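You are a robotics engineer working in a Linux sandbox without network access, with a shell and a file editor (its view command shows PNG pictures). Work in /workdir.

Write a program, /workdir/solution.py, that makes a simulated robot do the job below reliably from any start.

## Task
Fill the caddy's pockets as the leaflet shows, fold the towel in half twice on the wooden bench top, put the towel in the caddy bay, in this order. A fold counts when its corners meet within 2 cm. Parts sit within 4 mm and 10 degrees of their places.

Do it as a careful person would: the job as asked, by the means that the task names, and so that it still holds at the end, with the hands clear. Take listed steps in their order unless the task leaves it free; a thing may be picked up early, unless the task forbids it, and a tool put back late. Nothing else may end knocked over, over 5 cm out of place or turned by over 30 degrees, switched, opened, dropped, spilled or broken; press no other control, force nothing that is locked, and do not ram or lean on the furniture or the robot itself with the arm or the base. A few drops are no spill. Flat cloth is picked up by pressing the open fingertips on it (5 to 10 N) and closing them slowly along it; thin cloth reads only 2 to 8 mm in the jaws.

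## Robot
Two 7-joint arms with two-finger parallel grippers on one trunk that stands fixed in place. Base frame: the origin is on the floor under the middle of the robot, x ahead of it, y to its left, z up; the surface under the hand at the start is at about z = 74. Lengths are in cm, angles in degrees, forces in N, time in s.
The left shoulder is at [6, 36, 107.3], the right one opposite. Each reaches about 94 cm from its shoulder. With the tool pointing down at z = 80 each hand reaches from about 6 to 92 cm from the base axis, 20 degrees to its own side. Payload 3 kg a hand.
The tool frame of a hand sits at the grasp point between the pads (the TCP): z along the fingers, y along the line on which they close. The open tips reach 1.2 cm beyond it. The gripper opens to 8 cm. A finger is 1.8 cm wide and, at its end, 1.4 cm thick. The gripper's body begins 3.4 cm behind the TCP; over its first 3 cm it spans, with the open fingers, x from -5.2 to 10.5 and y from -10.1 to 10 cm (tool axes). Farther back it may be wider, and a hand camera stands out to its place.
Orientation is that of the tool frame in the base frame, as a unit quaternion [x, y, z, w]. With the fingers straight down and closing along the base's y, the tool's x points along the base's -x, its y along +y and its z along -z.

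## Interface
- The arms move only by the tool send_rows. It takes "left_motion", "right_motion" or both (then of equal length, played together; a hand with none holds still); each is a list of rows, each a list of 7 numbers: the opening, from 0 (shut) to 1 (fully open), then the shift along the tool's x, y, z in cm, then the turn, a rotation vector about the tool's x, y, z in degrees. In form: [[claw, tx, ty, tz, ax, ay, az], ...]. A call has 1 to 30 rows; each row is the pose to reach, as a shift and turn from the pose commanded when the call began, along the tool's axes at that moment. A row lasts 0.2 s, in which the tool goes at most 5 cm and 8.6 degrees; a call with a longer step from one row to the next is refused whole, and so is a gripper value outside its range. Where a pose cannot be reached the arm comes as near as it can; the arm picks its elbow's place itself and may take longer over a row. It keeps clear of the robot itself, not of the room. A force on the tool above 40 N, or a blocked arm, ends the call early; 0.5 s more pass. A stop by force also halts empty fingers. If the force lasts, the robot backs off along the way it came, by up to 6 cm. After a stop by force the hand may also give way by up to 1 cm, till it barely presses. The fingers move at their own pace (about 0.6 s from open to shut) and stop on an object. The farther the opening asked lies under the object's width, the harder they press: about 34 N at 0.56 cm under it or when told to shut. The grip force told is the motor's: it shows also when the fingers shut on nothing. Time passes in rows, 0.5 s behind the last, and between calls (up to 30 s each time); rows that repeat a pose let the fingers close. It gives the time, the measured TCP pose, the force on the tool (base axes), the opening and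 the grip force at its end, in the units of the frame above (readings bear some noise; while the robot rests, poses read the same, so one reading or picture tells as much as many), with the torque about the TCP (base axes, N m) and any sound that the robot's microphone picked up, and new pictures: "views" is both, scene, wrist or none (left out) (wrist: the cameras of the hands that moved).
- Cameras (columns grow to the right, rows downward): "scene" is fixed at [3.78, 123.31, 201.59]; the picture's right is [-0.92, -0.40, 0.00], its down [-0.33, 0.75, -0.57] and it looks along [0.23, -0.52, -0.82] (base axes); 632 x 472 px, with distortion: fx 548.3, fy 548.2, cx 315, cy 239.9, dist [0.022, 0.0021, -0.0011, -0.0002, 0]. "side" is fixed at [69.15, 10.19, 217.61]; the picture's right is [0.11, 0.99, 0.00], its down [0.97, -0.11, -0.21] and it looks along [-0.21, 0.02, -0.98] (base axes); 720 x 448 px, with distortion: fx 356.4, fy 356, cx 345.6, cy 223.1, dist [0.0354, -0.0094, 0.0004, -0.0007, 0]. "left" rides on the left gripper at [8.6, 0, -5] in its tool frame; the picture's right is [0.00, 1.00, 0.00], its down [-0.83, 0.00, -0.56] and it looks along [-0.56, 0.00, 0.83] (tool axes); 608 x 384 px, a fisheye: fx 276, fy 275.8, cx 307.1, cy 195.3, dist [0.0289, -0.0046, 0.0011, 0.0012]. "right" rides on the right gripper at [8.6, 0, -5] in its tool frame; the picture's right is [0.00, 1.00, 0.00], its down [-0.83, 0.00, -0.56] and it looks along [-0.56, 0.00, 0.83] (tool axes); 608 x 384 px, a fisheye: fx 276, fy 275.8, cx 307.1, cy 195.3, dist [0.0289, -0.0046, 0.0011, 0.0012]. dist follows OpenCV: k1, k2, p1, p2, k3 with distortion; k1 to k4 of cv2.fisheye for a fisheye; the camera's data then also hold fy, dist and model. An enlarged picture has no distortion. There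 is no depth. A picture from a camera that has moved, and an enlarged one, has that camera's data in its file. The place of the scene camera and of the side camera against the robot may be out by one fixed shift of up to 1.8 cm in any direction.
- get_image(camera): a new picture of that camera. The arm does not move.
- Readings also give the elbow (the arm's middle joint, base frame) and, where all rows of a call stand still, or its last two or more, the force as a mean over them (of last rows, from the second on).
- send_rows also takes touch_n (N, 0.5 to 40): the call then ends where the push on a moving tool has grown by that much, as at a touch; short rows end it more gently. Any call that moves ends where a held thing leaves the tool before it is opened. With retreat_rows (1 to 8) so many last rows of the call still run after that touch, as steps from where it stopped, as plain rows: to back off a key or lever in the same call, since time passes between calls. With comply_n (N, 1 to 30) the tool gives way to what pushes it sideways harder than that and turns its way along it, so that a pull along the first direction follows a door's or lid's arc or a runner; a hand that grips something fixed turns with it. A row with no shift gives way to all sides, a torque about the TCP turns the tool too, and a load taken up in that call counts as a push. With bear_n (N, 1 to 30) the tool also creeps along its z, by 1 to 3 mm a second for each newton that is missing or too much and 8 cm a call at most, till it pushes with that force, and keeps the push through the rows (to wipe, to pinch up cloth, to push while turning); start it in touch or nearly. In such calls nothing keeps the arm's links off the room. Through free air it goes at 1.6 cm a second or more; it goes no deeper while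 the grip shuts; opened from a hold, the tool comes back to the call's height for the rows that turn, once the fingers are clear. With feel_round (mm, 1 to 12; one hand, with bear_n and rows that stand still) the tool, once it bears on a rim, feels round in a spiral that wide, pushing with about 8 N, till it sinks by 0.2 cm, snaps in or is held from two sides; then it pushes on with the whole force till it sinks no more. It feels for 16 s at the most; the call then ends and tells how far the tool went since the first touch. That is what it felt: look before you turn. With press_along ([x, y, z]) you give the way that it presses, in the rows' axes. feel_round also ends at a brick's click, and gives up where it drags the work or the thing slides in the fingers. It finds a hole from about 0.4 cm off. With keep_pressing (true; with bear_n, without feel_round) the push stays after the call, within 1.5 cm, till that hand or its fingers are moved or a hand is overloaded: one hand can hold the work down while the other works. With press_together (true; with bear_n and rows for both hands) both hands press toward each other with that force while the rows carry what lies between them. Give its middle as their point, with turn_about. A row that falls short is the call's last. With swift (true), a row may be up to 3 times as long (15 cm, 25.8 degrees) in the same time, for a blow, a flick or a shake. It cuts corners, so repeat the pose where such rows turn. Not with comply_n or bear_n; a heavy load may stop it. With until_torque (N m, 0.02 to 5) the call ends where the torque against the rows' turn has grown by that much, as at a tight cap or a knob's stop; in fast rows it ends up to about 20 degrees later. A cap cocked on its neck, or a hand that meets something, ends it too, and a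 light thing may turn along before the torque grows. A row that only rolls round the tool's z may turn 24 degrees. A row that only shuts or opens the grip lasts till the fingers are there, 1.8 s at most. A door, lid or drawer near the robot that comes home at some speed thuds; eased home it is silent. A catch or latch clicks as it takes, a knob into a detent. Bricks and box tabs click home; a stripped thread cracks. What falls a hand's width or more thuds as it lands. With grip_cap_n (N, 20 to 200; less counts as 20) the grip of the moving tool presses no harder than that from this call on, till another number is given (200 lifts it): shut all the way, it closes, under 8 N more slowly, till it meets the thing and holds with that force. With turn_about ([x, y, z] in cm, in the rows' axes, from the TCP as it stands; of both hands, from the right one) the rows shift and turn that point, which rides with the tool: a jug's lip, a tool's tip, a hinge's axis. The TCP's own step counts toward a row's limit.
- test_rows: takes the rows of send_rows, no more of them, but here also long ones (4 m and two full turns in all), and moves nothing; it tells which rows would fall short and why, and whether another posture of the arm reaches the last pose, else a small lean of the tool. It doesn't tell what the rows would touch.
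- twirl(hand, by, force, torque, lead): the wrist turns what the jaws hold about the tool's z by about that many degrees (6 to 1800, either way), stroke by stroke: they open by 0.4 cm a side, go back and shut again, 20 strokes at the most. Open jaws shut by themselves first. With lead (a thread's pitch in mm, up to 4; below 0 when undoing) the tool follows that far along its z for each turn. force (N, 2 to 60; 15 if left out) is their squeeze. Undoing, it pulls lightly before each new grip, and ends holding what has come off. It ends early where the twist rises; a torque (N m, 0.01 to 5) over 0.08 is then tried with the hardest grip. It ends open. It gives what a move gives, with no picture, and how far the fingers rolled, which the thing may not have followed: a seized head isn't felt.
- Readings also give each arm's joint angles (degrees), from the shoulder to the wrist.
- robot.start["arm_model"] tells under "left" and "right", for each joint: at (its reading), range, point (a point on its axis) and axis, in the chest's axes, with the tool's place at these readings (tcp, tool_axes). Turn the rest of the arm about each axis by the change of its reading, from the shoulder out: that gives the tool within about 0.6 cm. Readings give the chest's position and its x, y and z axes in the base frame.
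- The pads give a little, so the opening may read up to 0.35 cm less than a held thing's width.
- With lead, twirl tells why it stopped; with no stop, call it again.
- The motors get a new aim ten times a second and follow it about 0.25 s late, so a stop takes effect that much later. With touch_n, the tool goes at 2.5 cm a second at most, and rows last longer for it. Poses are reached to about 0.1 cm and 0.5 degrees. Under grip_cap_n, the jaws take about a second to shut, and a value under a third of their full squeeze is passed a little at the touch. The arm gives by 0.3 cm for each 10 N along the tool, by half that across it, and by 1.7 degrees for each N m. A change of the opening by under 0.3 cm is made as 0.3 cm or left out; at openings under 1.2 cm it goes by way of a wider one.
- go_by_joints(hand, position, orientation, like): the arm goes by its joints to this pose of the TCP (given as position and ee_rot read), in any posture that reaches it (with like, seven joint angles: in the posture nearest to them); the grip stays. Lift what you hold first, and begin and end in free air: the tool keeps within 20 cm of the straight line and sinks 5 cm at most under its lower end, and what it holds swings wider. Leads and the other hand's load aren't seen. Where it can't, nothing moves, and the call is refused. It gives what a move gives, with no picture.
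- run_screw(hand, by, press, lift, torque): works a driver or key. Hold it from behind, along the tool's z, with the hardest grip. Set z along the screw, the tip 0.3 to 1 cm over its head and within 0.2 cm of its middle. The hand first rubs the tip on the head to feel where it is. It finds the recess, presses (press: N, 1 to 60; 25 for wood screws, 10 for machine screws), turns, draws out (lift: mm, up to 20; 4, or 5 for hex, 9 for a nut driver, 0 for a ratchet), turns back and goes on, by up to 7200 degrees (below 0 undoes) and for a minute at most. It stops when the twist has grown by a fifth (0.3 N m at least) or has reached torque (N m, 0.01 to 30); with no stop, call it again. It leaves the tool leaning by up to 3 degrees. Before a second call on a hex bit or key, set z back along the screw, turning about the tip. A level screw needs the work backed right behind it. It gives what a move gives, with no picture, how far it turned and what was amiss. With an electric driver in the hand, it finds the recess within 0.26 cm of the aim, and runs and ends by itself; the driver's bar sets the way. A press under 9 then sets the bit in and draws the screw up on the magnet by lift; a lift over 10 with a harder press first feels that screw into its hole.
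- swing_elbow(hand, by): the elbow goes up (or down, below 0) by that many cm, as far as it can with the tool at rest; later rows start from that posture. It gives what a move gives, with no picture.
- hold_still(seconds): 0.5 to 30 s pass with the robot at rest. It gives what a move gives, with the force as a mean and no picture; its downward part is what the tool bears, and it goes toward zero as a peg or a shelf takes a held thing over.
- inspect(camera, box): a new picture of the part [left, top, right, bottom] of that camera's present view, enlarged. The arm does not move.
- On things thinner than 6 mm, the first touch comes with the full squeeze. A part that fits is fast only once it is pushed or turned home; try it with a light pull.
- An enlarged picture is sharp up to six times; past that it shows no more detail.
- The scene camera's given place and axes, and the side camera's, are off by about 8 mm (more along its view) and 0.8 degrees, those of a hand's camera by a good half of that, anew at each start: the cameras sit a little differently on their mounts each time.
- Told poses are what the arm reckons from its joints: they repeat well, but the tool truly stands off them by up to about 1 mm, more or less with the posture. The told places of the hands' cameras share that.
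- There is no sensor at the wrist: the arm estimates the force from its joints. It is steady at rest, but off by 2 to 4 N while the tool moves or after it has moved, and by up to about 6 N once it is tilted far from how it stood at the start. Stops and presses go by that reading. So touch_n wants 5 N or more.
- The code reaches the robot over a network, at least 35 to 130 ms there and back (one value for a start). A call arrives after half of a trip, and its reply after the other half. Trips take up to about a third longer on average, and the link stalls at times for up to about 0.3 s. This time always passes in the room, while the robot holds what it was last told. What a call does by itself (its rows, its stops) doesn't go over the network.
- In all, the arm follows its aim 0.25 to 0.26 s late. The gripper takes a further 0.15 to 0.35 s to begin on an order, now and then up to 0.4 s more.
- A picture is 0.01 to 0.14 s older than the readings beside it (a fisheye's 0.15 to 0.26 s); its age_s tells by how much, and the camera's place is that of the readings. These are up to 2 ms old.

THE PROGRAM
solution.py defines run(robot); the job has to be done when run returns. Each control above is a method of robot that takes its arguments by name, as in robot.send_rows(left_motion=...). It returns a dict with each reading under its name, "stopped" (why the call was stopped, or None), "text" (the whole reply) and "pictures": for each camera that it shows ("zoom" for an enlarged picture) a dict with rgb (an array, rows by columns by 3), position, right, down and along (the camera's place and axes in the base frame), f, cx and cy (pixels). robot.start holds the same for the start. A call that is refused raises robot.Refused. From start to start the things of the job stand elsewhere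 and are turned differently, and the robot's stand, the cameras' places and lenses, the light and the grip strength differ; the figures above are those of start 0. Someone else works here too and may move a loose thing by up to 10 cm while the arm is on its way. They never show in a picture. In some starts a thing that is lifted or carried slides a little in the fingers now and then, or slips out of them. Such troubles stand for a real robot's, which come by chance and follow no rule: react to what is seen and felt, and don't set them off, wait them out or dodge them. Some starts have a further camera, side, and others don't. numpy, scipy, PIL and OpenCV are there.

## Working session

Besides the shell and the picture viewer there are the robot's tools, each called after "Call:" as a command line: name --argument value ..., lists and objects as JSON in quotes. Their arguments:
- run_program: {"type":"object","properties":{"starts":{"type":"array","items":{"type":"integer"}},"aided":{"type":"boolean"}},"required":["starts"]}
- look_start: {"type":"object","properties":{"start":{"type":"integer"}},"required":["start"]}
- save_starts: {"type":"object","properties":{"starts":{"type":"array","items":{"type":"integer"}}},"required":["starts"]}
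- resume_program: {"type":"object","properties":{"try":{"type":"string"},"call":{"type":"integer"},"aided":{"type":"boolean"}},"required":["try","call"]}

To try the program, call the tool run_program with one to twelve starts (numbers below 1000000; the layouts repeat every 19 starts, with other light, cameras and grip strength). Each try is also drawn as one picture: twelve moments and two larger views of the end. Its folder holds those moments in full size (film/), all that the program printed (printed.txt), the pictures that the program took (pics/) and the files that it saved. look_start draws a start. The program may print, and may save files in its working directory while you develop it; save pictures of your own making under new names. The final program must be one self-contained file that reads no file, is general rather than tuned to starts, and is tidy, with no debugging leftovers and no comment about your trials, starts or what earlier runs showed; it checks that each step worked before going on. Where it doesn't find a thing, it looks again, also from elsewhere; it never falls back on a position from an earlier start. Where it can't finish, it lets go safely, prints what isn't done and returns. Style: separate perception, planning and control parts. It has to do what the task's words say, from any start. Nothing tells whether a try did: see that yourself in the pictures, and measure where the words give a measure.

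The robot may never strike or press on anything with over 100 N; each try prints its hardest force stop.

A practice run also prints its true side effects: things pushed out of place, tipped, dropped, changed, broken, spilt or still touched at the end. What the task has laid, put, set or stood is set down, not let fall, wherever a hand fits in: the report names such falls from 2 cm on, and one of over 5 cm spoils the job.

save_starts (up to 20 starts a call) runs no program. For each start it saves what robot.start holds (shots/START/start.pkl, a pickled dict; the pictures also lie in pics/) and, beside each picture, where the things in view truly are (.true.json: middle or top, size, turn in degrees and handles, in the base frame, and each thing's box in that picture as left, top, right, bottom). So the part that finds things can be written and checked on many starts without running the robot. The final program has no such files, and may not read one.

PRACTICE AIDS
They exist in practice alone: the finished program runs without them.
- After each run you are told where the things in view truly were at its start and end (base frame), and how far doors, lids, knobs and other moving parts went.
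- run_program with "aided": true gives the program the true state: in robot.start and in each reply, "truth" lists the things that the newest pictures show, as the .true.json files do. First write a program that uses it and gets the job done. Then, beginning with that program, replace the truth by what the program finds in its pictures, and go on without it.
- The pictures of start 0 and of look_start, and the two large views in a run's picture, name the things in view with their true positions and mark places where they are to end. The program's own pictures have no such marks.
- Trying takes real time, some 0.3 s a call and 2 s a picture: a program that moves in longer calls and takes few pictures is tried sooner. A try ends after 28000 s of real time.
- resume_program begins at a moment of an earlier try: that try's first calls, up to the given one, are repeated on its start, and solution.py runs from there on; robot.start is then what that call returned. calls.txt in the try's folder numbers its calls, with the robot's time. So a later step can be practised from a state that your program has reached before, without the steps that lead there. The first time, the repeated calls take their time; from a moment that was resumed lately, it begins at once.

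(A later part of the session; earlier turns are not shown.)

View /workdir/v/m_scene_0.jpg

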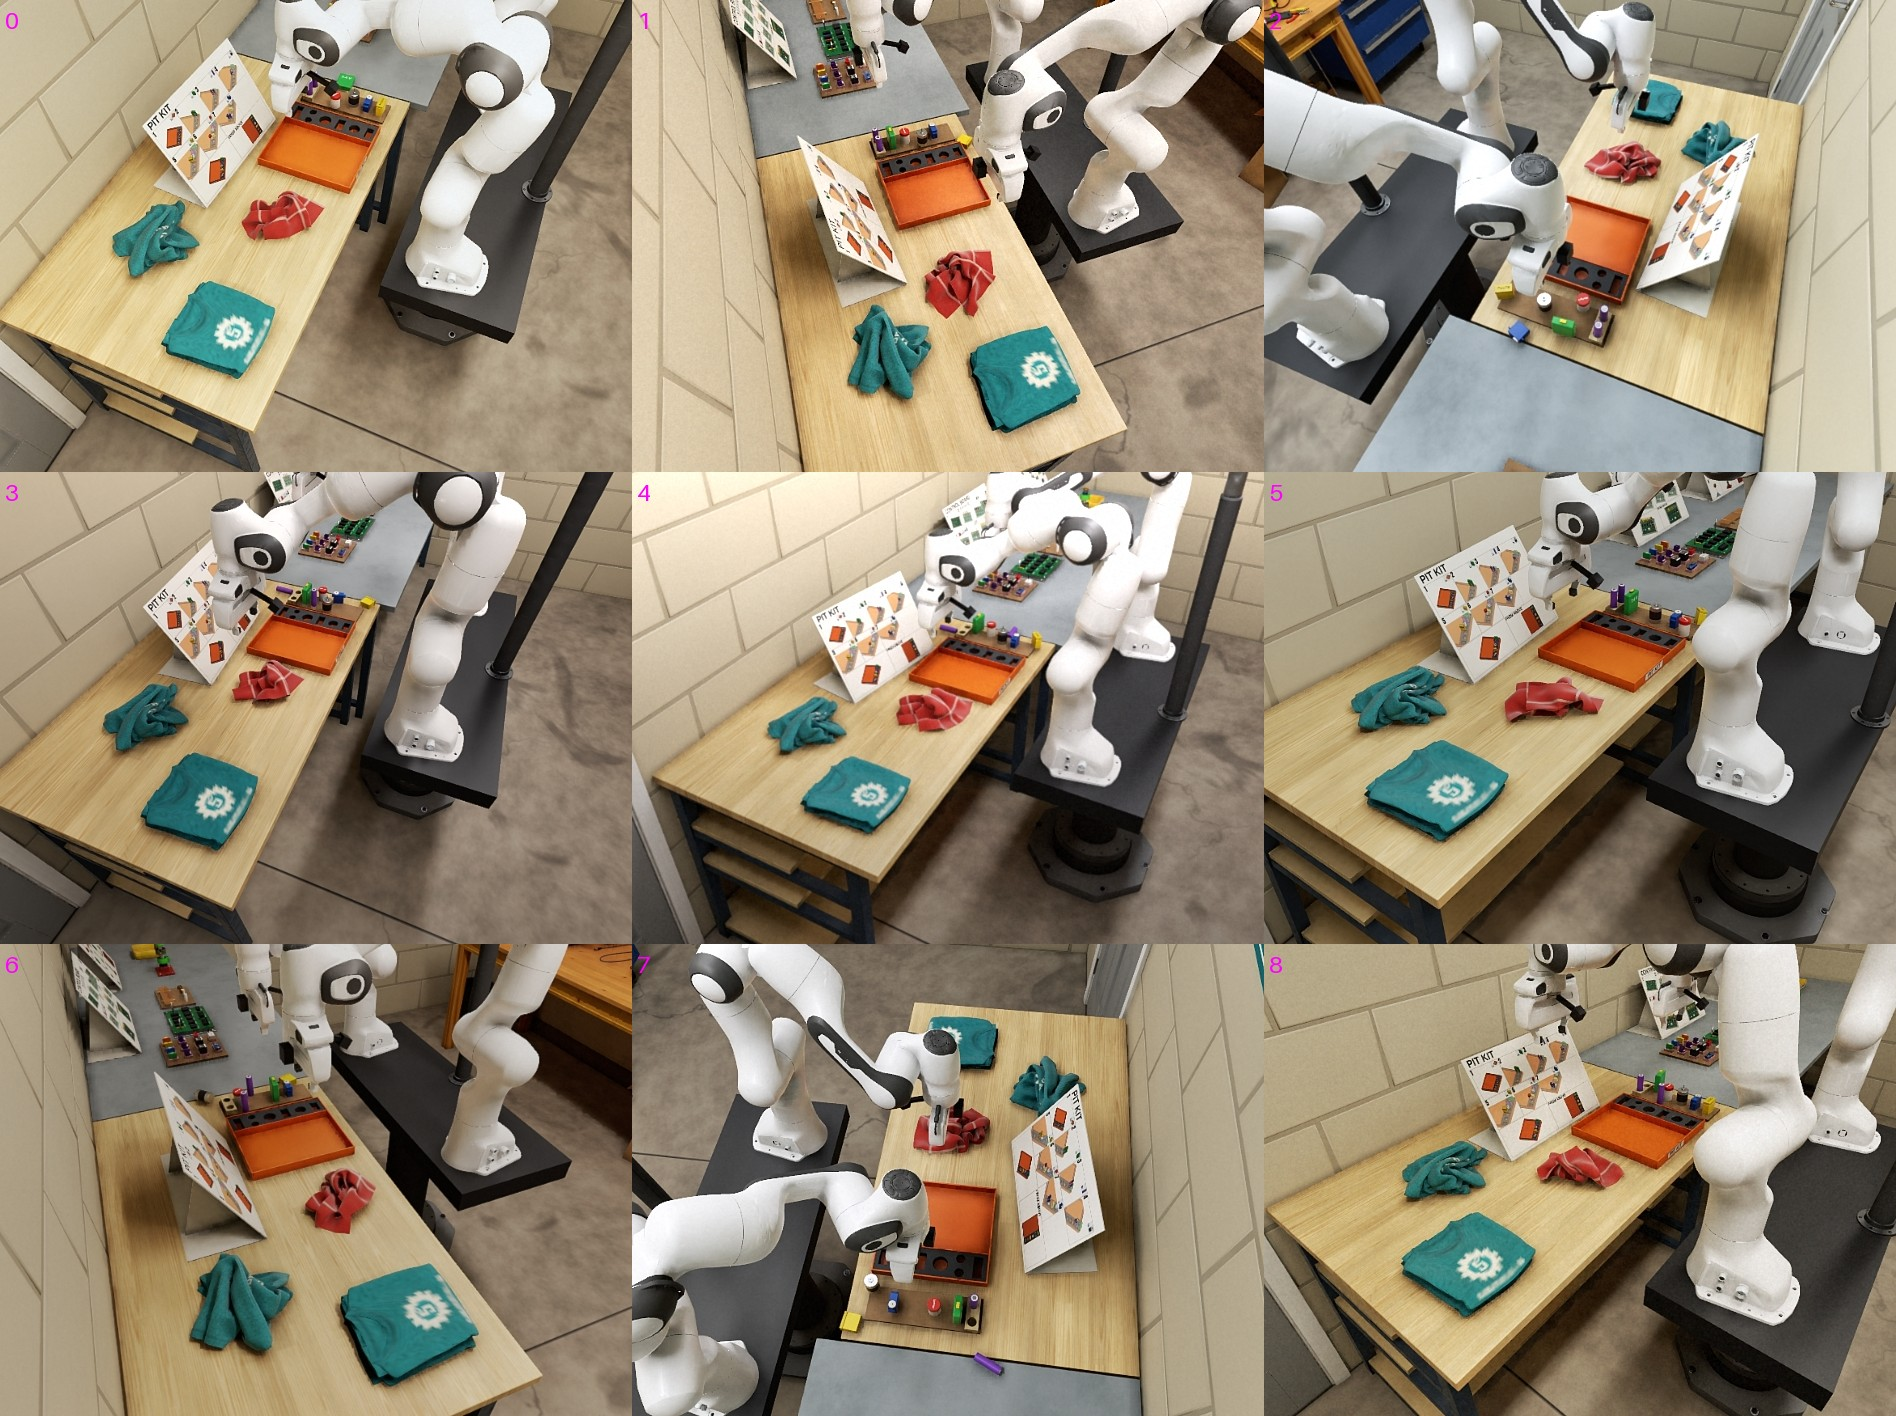

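View /workdir/v/m_scene_1.jpg

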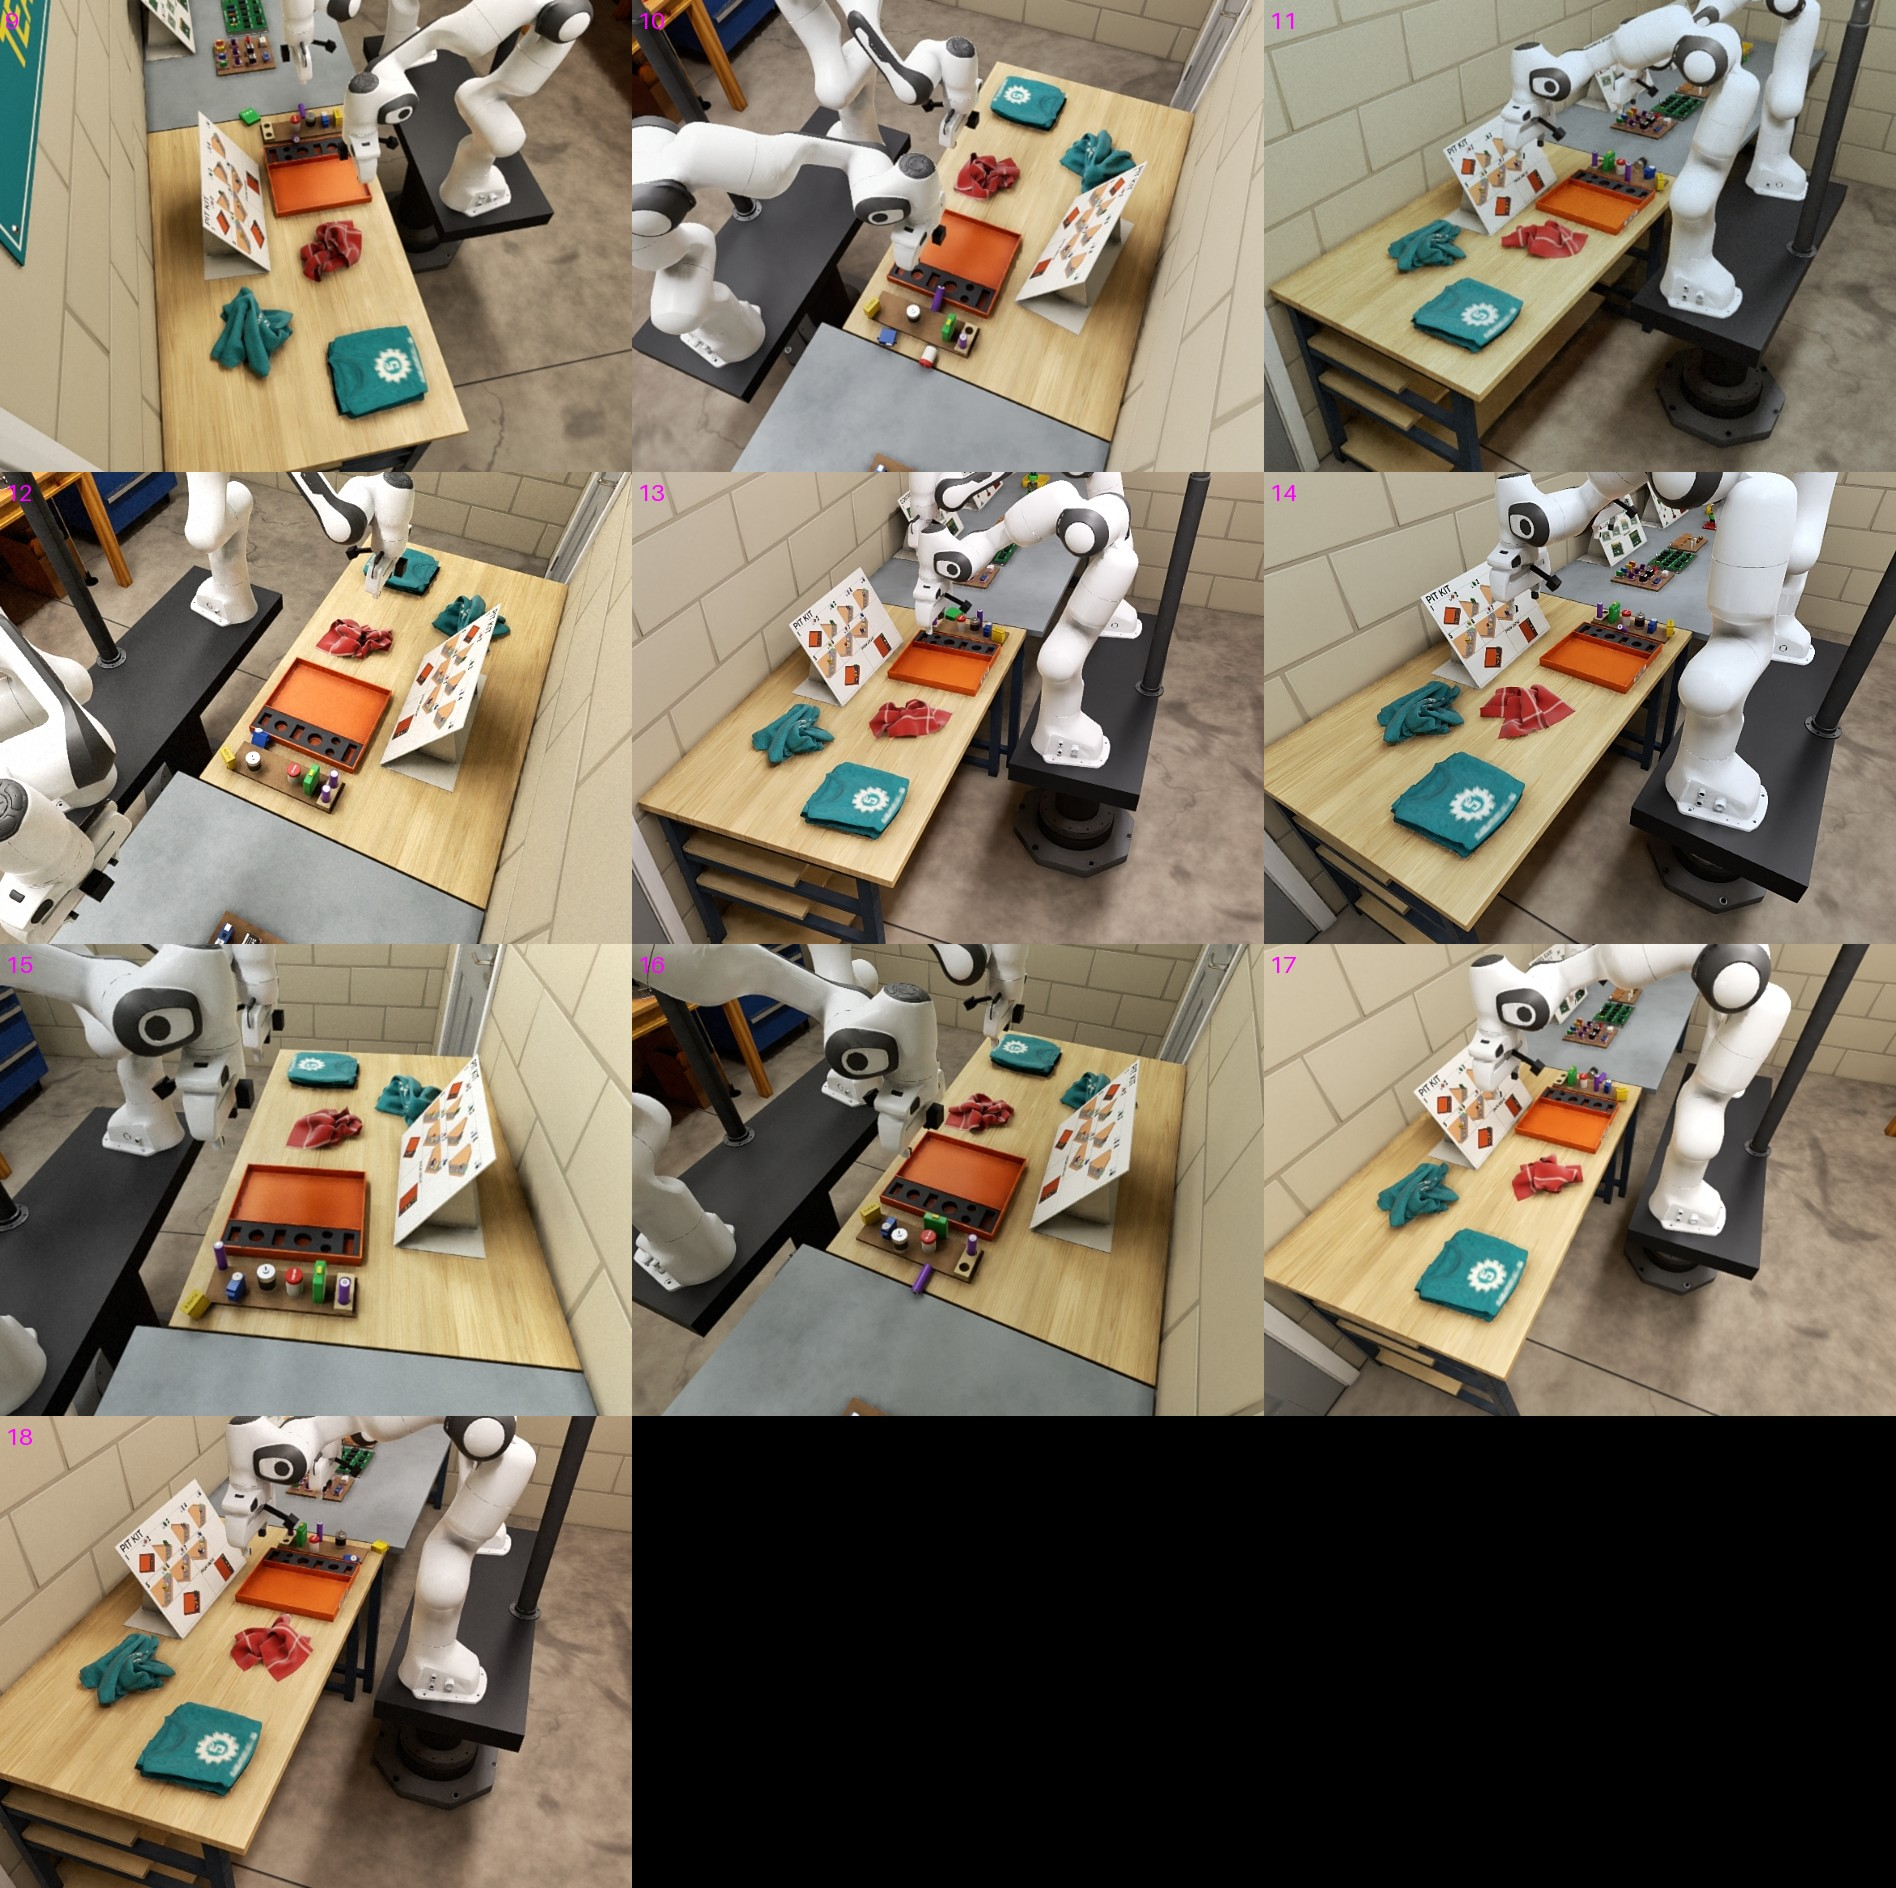

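View /workdir/v/m_left_0.jpg

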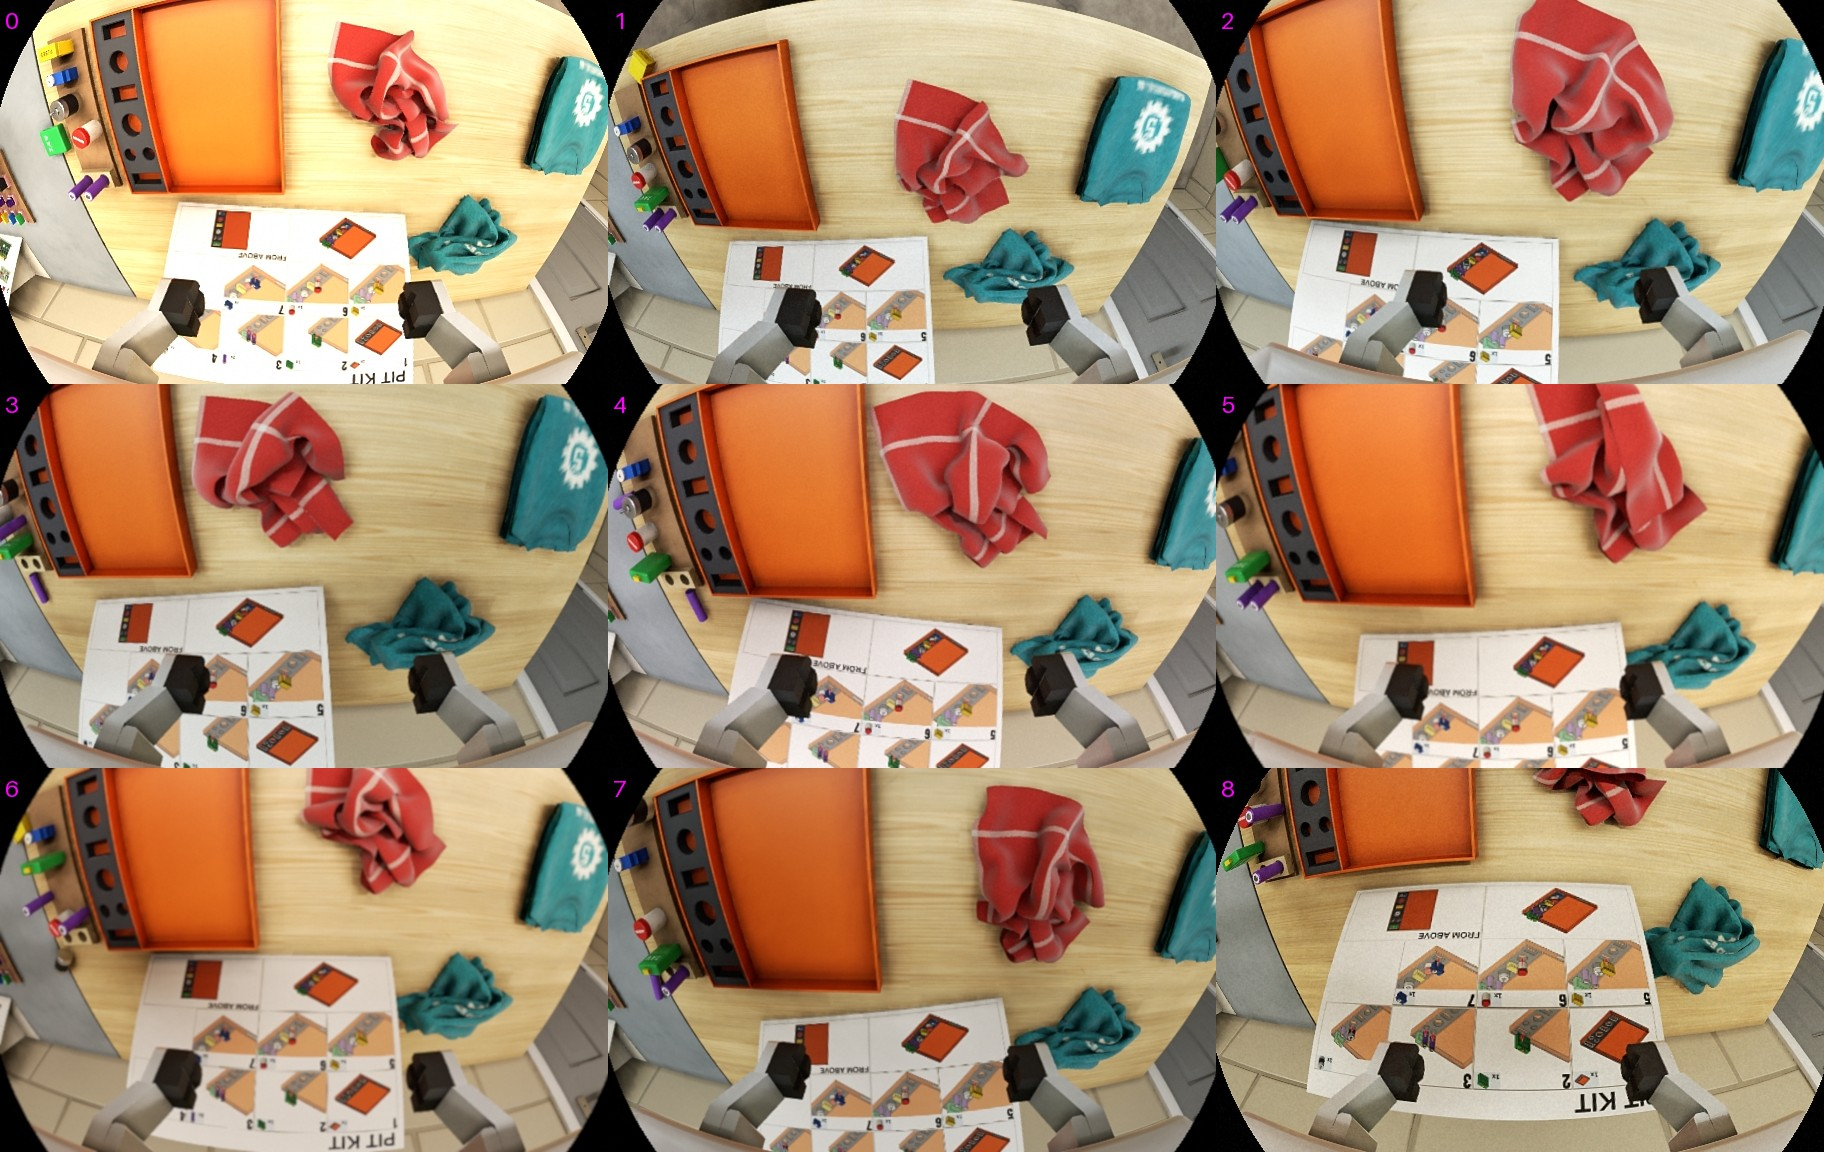

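View /workdir/v/m_left_1.jpg

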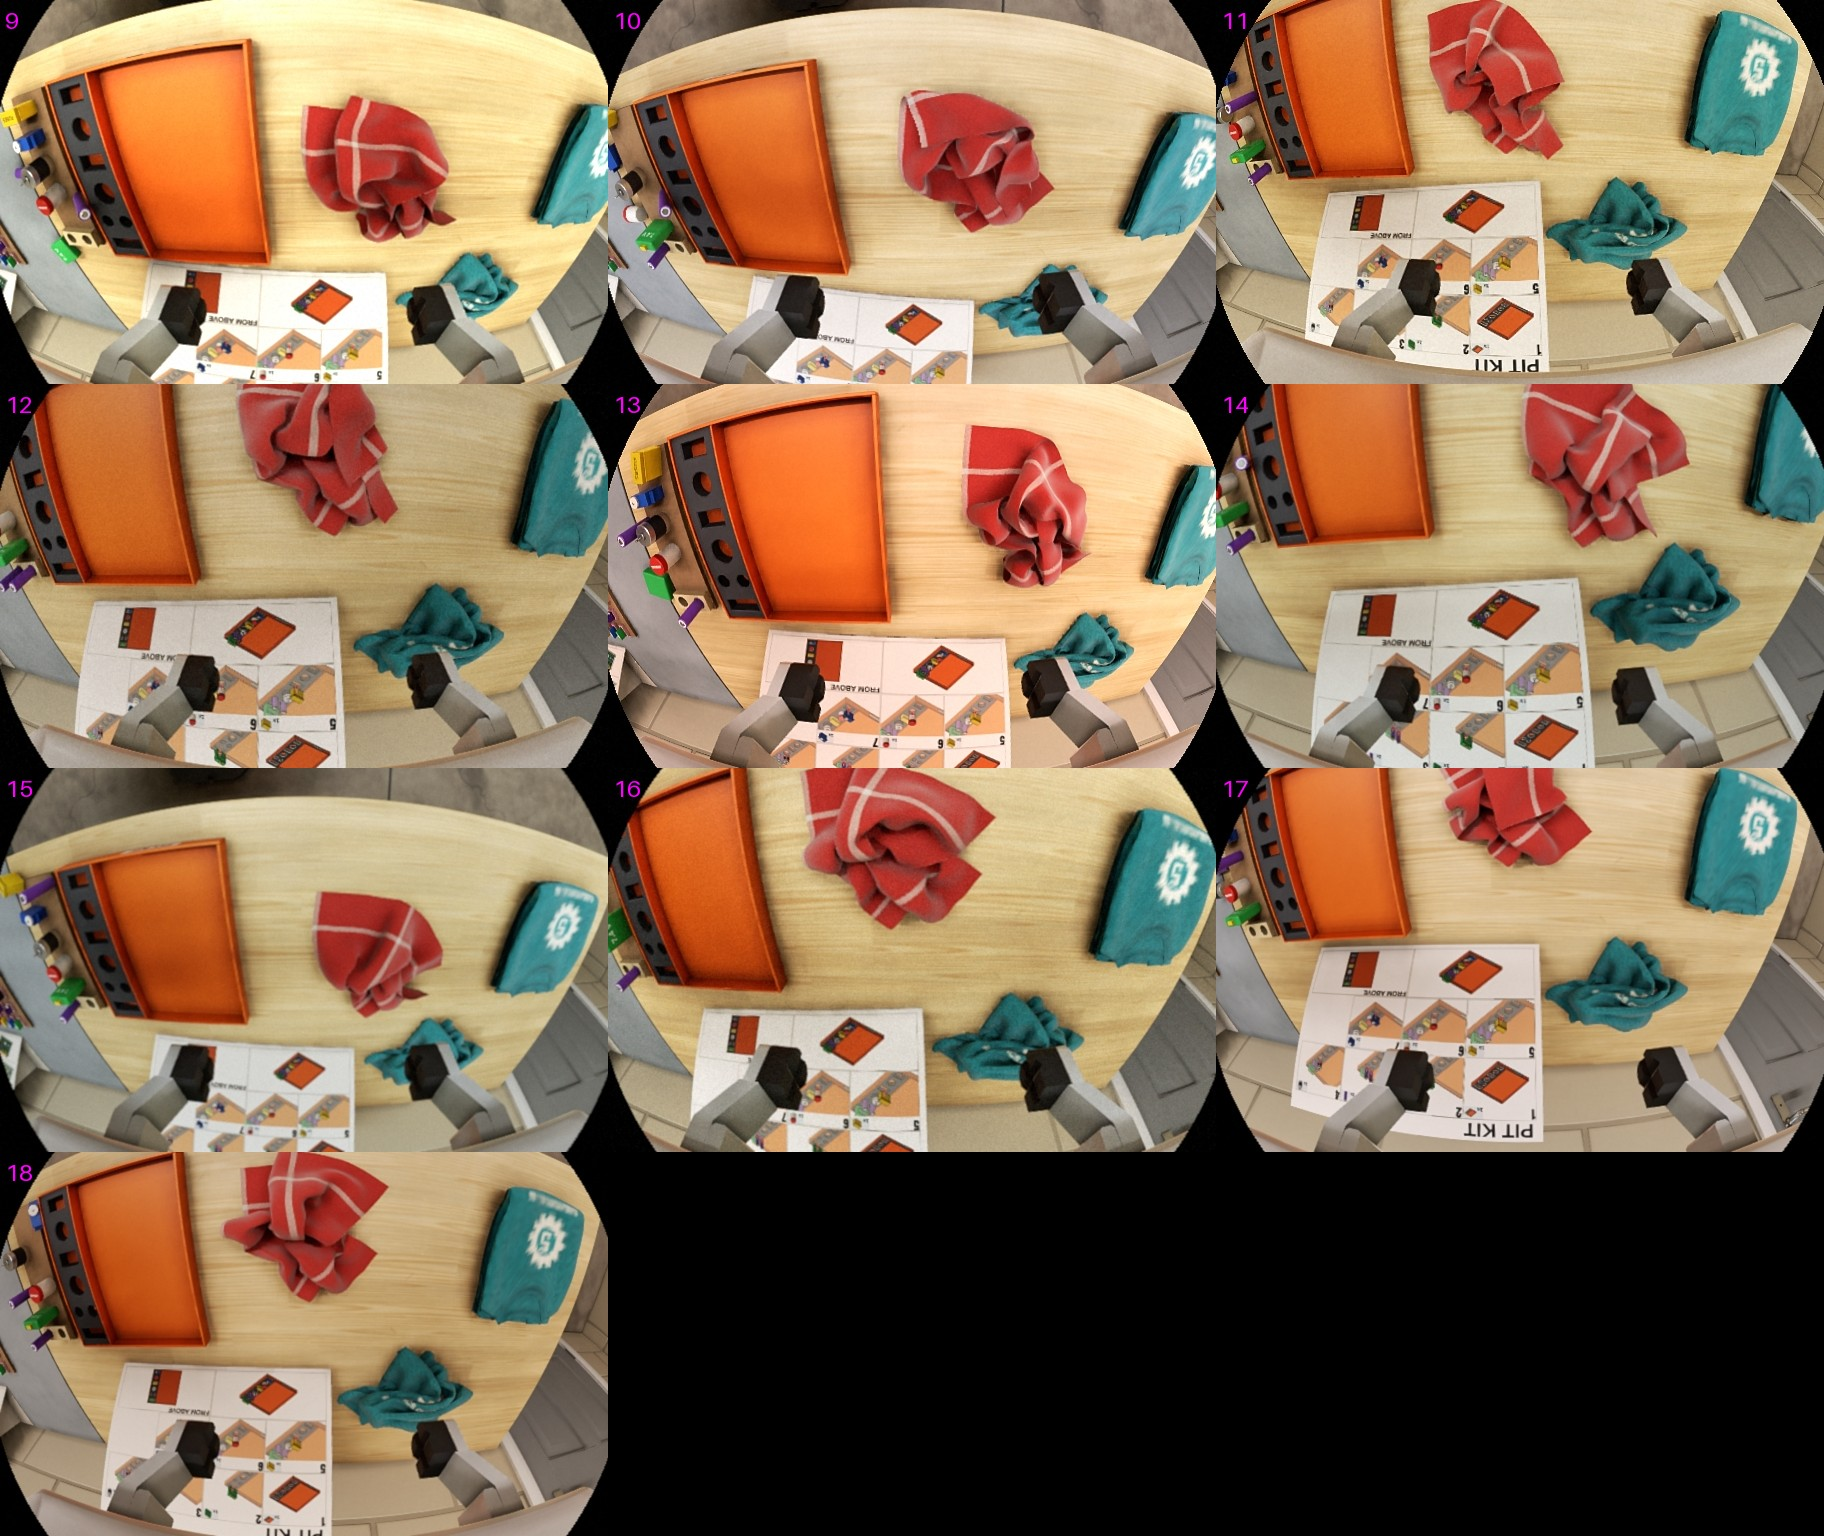

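```bash
cd /workdir; cat > tab.py <<'E'
import json,glob,pickle,sys
def truth(s):
    T={}
    for f in glob.glob(f'shots/{s}/pics/*.true.json'):
        for t in json.load(open(f))['things']:
            T[(t['name'],tuple(t.get('centre',t.get('top'))))]=t
    return list(T.values())
if __name__=='__main__':
  for s in map(int,sys.argv[1:]):
    T=truth(s); d=pickle.load(open(f'shots/{s}/start.pkl','rb'))
    print('==',s,list(d['pictures']),d['left_position'],d['right_position'],d['chest position'],[ (t['name'][:5],t['top'],t['yaw']) for t in T if 'top' in t])
    o=[]
    for t in sorted(T,key=lambda t:t['name']):
        if t['name'] in('spare servo','grease pot','fuse case','spare motor','purple cell','battery pack'):
            o.append(f"{t['name'].split()[-1] if t['name'][0] in 'sp' else t['name'][:4]} {t['centre']} y{t['yaw']:.0f}"+(f" T{t['tilt']}" if t['tilt'] else ''))
    print('; '.join(o))
    for t in T:
        if t['name']=='towel': print('  towel',t['own_corners'],t['lies_open'])
E
python3 tab.py $(seq 0 18)
```

```text
== 0 ['scene', 'right', 'left', 'side'] [50.12, 26.46, 108.3] [41.39, -58.63, 98.11] [-0.01, 0.0, 107.3] [('woode', [67.5, 37.0, 74.0], 90.0), ('caddy', [50.5, 13.0, 74.6], -90.0)]
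batt [54.4, -23.1, 75.0] y-175 T90; fuse [38.1, -13.2, 77.3] y-90; grea [53.1, -10.1, 77.6] y-118; cell [62.9, -11.0, 78.6] y-90; cell [62.9, -15.4, 78.6] y-90; motor [47.7, -13.2, 78.5] y-90; servo [42.7, -13.2, 77.2] y-90
  towel [[55.9, 37.6, 74.1], [53.2, 50.4, 75.6], [51.2, 48.2, 74.1], [39.9, 30.4, 74.1]] 0.25
== 1 ['scene', 'right', 'left', 'side'] [44.17, 40.16, 106.33] [60.62, -11.59, 105.72] [0.01, -0.0, 107.3] [('woode', [67.5, 37.0, 74.0], 90.0), ('caddy', [50.5, 13.0, 74.6], -90.0)]
batt [58.0, -13.2, 78.7] y-90; fuse [33.2, -6.3, 75.1] y42 T89; grea [53.1, -13.2, 77.6] y-90; cell [62.9, -11.0, 78.6] y-90; cell [62.9, -15.4, 78.6] y-90; motor [47.6, -10.3, 78.5] y-105; servo [42.7, -13.2, 77.2] y-90
  towel [[59.0, 45.1, 74.1], [61.9, 56.2, 74.1], [54.7, 58.2, 74.1], [41.8, 39.1, 74.1]] 0.31
== 2 ['scene', 'right', 'left', 'side'] [51.6, 37.86, 98.82] [50.31, -12.99, 99.21] [0.0, -0.0, 107.3] [('woode', [67.5, 37.0, 74.0], 90.0), ('caddy', [50.5, 12.9, 74.6], -90.0)]
batt [54.8, -17.6, 78.7] y-174; fuse [36.4, -13.7, 77.3] y28; grea [56.8, -9.5, 77.6] y35; cell [62.9, -11.0, 78.6] y-90; cell [62.9, -15.4, 78.6] y-90; motor [47.7, -13.2, 78.5] y-90; servo [44.0, -21.8, 75.0] y-19 T90
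  towel [[57.3, 44.0, 74.1], [56.6, 54.1, 74.1], [54.0, 54.0, 74.1], [40.0, 39.6, 74.1]] 0.32
== 3 ['scene', 'right', 'left', 'side'] [53.86, 39.33, 102.3] [60.04, -20.06, 108.73] [0.01, 0.01, 107.32] [('woode', [67.5, 37.0, 74.0], 90.0), ('caddy', [50.5, 13.0, 74.6], -90.0)]
batt [57.9, -12.9, 78.7] y-92; fuse [35.1, -20.6, 75.1] y160 T89; grea [52.4, -15.8, 77.6] y5; cell [54.4, -11.1, 78.6] y-104; cell [69.5, -16.7, 75.0] y-93 T90; motor [48.2, -9.2, 78.5] y167; servo [46.2, -16.7, 77.2] y16
  towel [[56.4, 35.0, 74.1], [60.4, 42.8, 76.9], [53.2, 43.9, 74.1], [42.4, 27.0, 74.1]] 0.24
== 4 ['scene', 'right', 'left', 'side'] [50.32, 28.97, 101.98] [52.79, -15.35, 106.88] [0.01, -0.0, 107.3] [('woode', [67.5, 37.0, 74.0], 90.0), ('caddy', [50.5, 13.0, 74.6], -90.0)]
batt [58.9, -16.4, 78.7] y81; fuse [36.0, -17.2, 77.3] y131; grea [53.5, -16.1, 77.6] y-141; cell [47.2, -21.6, 75.0] y-176 T90; cell [69.8, -12.9, 75.1] y-91 T90; motor [47.7, -13.2, 78.5] y-90; servo [42.7, -13.2, 77.2] y-90
  towel [[56.0, 35.6, 74.1], [56.3, 45.3, 77.2], [48.7, 45.8, 74.1], [41.6, 23.5, 74.1]] 0.3
== 5 ['scene', 'right', 'left', 'side'] [52.68, 29.49, 98.0] [57.53, -11.2, 108.52] [0.02, 0.0, 107.29] [('woode', [67.5, 37.0, 74.0], 90.0), ('caddy', [50.5, 13.0, 74.6], -90.0)]
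batt [58.0, -13.2, 78.7] y-90; fuse [37.9, -19.7, 76.8] y127 T16; grea [38.2, -9.7, 77.6] y153; cell [62.9, -11.0, 78.6] y-90; cell [62.9, -15.4, 78.6] y-90; motor [48.9, -12.0, 78.5] y73; servo [42.7, -13.2, 77.2] y-90
  towel [[54.3, 40.2, 74.1], [52.4, 51.7, 75.2], [55.0, 40.7, 78.5], [40.0, 29.4, 74.1]] 0.24
== 6 ['scene', 'right', 'left', 'side'] [52.41, 30.69, 107.55] [51.65, -8.35, 103.47] [0.02, -0.0, 107.29] [('woode', [67.5, 37.0, 74.0], 90.0), ('caddy', [50.5, 13.0, 74.6], -90.0)]
batt [47.5, -12.7, 78.7] y-95; fuse [39.9, -21.4, 75.1] y18 T89; grea [59.2, -13.7, 77.6] y-150; cell [58.5, -8.9, 78.6] y-13; cell [54.3, -17.5, 78.6] y-76; motor [69.5, -22.0, 75.8] y43 T90; servo [42.7, -13.2, 77.2] y-90
  towel [[51.7, 39.6, 74.1], [49.4, 50.8, 74.1], [49.2, 47.7, 76.1], [37.5, 30.6, 74.1]] 0.24
== 7 ['scene', 'right', 'left', 'side'] [50.22, 27.61, 100.22] [48.07, -6.88, 100.13] [-0.02, -0.0, 107.3] [('woode', [67.5, 37.0, 74.0], 90.0), ('caddy', [50.5, 12.9, 74.6], -90.0)]
batt [59.1, -13.4, 78.7] y-90; fuse [32.6, -18.9, 75.1] y84 T89; grea [53.1, -13.2, 77.6] y-90; cell [62.9, -11.0, 78.6] y-90; cell [67.8, -24.7, 75.0] y66 T90; motor [36.4, -9.1, 78.5] y101; servo [42.7, -13.2, 77.2] y-90
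  towel [[55.8, 40.5, 74.1], [55.6, 52.7, 74.1], [52.4, 51.8, 74.1], [41.0, 37.0, 74.1]] 0.29
== 8 ['scene', 'right', 'left', 'side'] [66.71, 19.23, 107.08] [56.34, -26.57, 100.11] [-0.02, 0.01, 107.31] [('woode', [67.5, 27.0, 74.0], 90.0), ('caddy', [50.5, 3.0, 74.6], -90.0)]
batt [59.0, -27.6, 78.7] y101; fuse [38.1, -23.2, 77.3] y-90; grea [53.1, -23.2, 77.6] y-90; cell [62.9, -21.0, 78.6] y-90; cell [53.6, -19.1, 78.6] y79; motor [47.7, -23.2, 78.5] y-90; servo [42.7, -23.2, 77.2] y-90
  towel [[56.3, 28.9, 74.1], [53.9, 37.5, 77.1], [54.2, 24.8, 80.7], [42.1, 21.7, 74.1]] 0.24
== 9 ['scene', 'right', 'left', 'side'] [43.25, 38.92, 99.9] [52.06, 3.16, 105.32] [0.0, -0.0, 107.3] [('woode', [67.5, 47.0, 74.0], 90.0), ('caddy', [50.5, 23.0, 74.6], -90.0)]
batt [68.1, -12.8, 75.0] y-156 T90; fuse [38.1, -3.2, 77.3] y-90; grea [53.1, -3.2, 77.6] y-90; cell [54.4, 3.9, 77.5] y73 T50; cell [49.1, -11.2, 75.0] y-1 T90; motor [47.7, -3.2, 78.5] y-90; servo [42.7, -3.2, 77.2] y-90
  towel [[57.4, 46.6, 74.1], [57.3, 59.9, 77.2], [48.6, 55.7, 74.1], [42.9, 38.4, 74.1]] 0.27
== 10 ['scene', 'right', 'left', 'side'] [40.86, 34.18, 98.94] [48.24, -5.19, 101.94] [-0.0, 0.0, 107.31] [('woode', [67.5, 37.0, 74.0], 90.0), ('caddy', [50.5, 13.0, 74.6], -90.0)]
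batt [58.0, -13.2, 78.7] y-90; fuse [36.2, -15.5, 77.3] y76; grea [55.8, -21.7, 75.6] y-1 T90; cell [51.6, -6.1, 77.5] y-112 T47; cell [62.9, -15.4, 78.6] y-90; motor [47.7, -13.2, 78.5] y-90; servo [43.5, -20.9, 75.0] y11 T90
  towel [[51.8, 41.7, 74.1], [51.8, 52.9, 74.1], [53.7, 45.0, 77.9], [45.4, 34.4, 75.9]] 0.24
== 11 ['scene', 'right', 'left', 'side'] [52.98, 42.14, 107.47] [51.94, -13.27, 101.44] [0.0, -0.0, 107.31] [('woode', [67.5, 37.0, 74.0], 90.0), ('caddy', [50.5, 13.0, 74.6], -90.0)]
batt [58.0, -13.2, 78.7] y-90; fuse [36.4, -11.2, 77.3] y123; grea [53.1, -13.2, 77.6] y-90; cell [62.9, -11.0, 78.6] y-90; cell [48.1, -9.1, 78.6] y-145; motor [49.6, -23.7, 75.8] y175 T90; servo [42.5, -15.3, 77.2] y-111
  towel [[57.0, 38.3, 74.1], [63.3, 45.3, 76.3], [51.5, 47.0, 76.0], [42.2, 31.0, 74.1]] 0.28
== 12 ['scene', 'right', 'left', 'side'] [54.31, 38.16, 99.92] [41.76, -58.01, 106.15] [0.01, -0.01, 107.3] [('woode', [67.5, 37.0, 74.0], 90.0), ('caddy', [50.5, 13.0, 74.6], -90.0)]
batt [58.0, -13.2, 78.7] y-90; fuse [35.8, -16.2, 77.3] y150; grea [53.1, -13.2, 77.6] y-90; cell [62.9, -11.0, 78.6] y-90; cell [62.9, -15.4, 78.6] y-90; motor [42.5, -14.8, 78.5] y-131; servo [39.8, -6.8, 76.4] y180 T34
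  towel [[53.9, 40.0, 74.1], [57.4, 47.2, 76.4], [52.7, 42.4, 78.2], [37.4, 31.2, 74.1]] 0.25
== 13 ['scene', 'right', 'left', 'side'] [46.42, 27.27, 101.78] [65.85, -12.07, 105.8] [0.01, 0.01, 107.32] [('woode', [67.5, 37.0, 74.0], 90.0), ('caddy', [50.5, 13.0, 74.6], -90.0)]
batt [59.5, -23.0, 75.0] y-15 T90; fuse [37.8, -10.3, 77.3] y-15; grea [52.9, -13.2, 77.6] y-92; cell [62.8, -11.3, 78.6] y-92; cell [47.1, -17.2, 78.6] y81; motor [47.5, -13.0, 78.5] y-92; servo [42.5, -12.8, 77.2] y-92
  towel [[55.4, 40.7, 74.1], [54.8, 53.3, 75.1], [52.4, 50.8, 74.1], [38.9, 32.9, 74.1]] 0.29
== 14 ['scene', 'right', 'left', 'side'] [60.2, 24.92, 102.45] [62.46, -22.46, 107.07] [-0.02, 0.0, 107.3] [('woode', [67.5, 27.0, 74.0], 90.0), ('caddy', [50.5, 3.0, 74.6], -90.0)]
batt [58.0, -24.0, 78.7] y-91; fuse [36.7, -25.1, 77.3] y-69; grea [53.1, -23.9, 77.6] y-91; cell [62.9, -21.8, 78.6] y-91; cell [50.7, -16.5, 77.2] y-118 T48; motor [47.7, -23.9, 78.5] y-91; servo [42.7, -23.8, 77.2] y-91
  towel [[62.0, 33.4, 74.1], [65.2, 42.5, 77.4], [55.6, 47.2, 74.1], [43.9, 26.7, 74.1]] 0.31
== 15 ['scene', 'right', 'left', 'side'] [39.45, 33.43, 104.21] [40.8, -3.67, 106.82] [0.01, -0.01, 107.29] [('woode', [67.5, 37.0, 74.0], 90.0), ('caddy', [50.5, 12.9, 74.6], -90.0)]
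batt [58.0, -13.2, 78.7] y-90; fuse [35.4, -19.8, 76.8] y-119 T18; grea [53.1, -13.2, 77.6] y-90; cell [37.4, -9.1, 78.6] y-129; cell [62.9, -15.4, 78.6] y-90; motor [47.7, -13.2, 78.5] y-90; servo [42.0, -15.2, 77.2] y78
  towel [[58.8, 43.9, 74.1], [58.8, 53.7, 77.3], [55.2, 56.3, 74.1], [43.0, 34.8, 74.1]] 0.31
== 16 ['scene', 'right', 'left', 'side'] [49.1, 42.49, 100.84] [48.16, -6.16, 102.19] [-0.01, -0.03, 107.3] [('woode', [67.5, 37.0, 74.0], 90.0), ('caddy', [50.5, 12.9, 74.6], -90.0)]
batt [53.0, -9.0, 78.7] y-176; fuse [36.6, -11.4, 77.3] y65; grea [53.1, -13.2, 77.6] y-90; cell [62.9, -11.0, 78.6] y-90; cell [55.2, -21.2, 75.0] y0 T90; motor [47.1, -15.7, 78.5] y93; servo [42.7, -13.2, 77.2] y-90
  towel [[50.5, 39.7, 74.1], [49.5, 50.4, 74.1], [42.8, 51.4, 74.1], [37.3, 29.9, 74.2]] 0.28
== 17 ['scene', 'right', 'left', 'side'] [54.1, 42.11, 108.79] [56.82, -15.96, 108.89] [-0.01, -0.01, 107.29] [('woode', [67.5, 37.0, 74.0], 90.0), ('caddy', [50.5, 12.9, 74.6], -90.0)]
batt [58.0, -13.2, 78.7] y-90; fuse [36.0, -10.1, 77.3] y-146; grea [53.1, -13.2, 77.6] y-90; cell [47.0, -12.0, 78.6] y-175; cell [47.8, -21.5, 75.1] y1 T90; motor [52.4, -23.9, 75.8] y178 T90; servo [42.7, -13.2, 77.2] y-90
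  towel [[50.2, 39.2, 74.1], [50.5, 51.5, 74.1], [50.0, 38.8, 79.5], [38.3, 29.1, 74.1]] 0.26
== 18 ['scene', 'right', 'left', 'side'] [49.79, 40.68, 107.75] [47.98, -7.26, 99.42] [0.01, -0.0, 107.3] [('woode', [67.5, 37.0, 74.0], 90.0), ('caddy', [50.5, 13.0, 74.6], -90.0)]
batt [57.7, -13.3, 78.7] y-91; fuse [32.2, -19.6, 75.1] y-22 T89; grea [52.3, -10.2, 77.6] y83; cell [52.6, -16.9, 78.6] y-178; cell [62.6, -15.6, 78.6] y-91; motor [44.7, -15.4, 78.5] y-124; servo [38.5, -6.8, 76.4] y180 T36
  towel [[52.8, 39.3, 74.1], [51.1, 50.3, 74.1], [41.3, 51.2, 74.1], [38.8, 31.1, 74.1]] 0.29
```

```bash
cd /workdir
cat > solution.py <<'E'
import numpy as np, pickle, time, os
from scipy.spatial.transform import Rotation as Rot
from PIL import Image
DOWN=Rot.from_quat([0,1,0,0])
def run(robot):
    print([a for a in dir(robot) if not a.startswith('_')], os.getcwd())
    st={'r':robot.start}
    def pose(h):
        r=st['r']; return np.array(r[h+'_position'],float),Rot.from_quat(r[h+'_ee_rot'])
    def move(h,p,R,g=1.0,**k):
        p0,R0=pose(h); d=R0.inv().apply(np.array(p)-p0); rv=(R0.inv()*R).as_rotvec(degrees=True)
        n=int(max(np.linalg.norm(d)/4.5,np.linalg.norm(rv)/8,1))+1
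        rows=[[g,*(d*i/n),*(rv*i/n)] for i in range(1,n+1)]
        t=time.time()
        r=robot.send_rows(**{h+'_motion':[list(map(float,x)) for x in rows]},**k); st['r']=r
        print(n,'rows',round(time.time()-t,1),'s real',r['time_s'],r['stopped'],r[h+'_position'],r[h+'_joint angles'])
        return r
    def zoom(c,b):
        t=time.time(); r=robot.inspect(camera=c,box=b); p=r['pictures']['zoom']
        print(round(time.time()-t,1),{a:(b if a!='rgb' else b.shape) for a,b in p.items()}); return r
    r=move('left',[55,18,112],DOWN*Rot.from_euler('y',-10,degrees=True),views='wrist')
    print(r['text']); print(r.keys())
    r=zoom('left',[150,130,460,384]); print(r['text'])
    move('left',[50,35,108],DOWN,views='wrist')
    move('right',[50,-13,108],DOWN,views='none')
    move('right',[62,-10,98],Rot.from_euler('y',30,degrees=True)*DOWN,views='both')
    zoom('right',[200,40,400,340])
    zoom('side',[320,285,450,355])
    t=time.time(); r=robot.get_image(camera='right'); print(time.time()-t, r['text'])
    print(robot.test_rows(right_motion=[[1,0,0,0,0,0,170]]))
E
```

```text
(no output)
```

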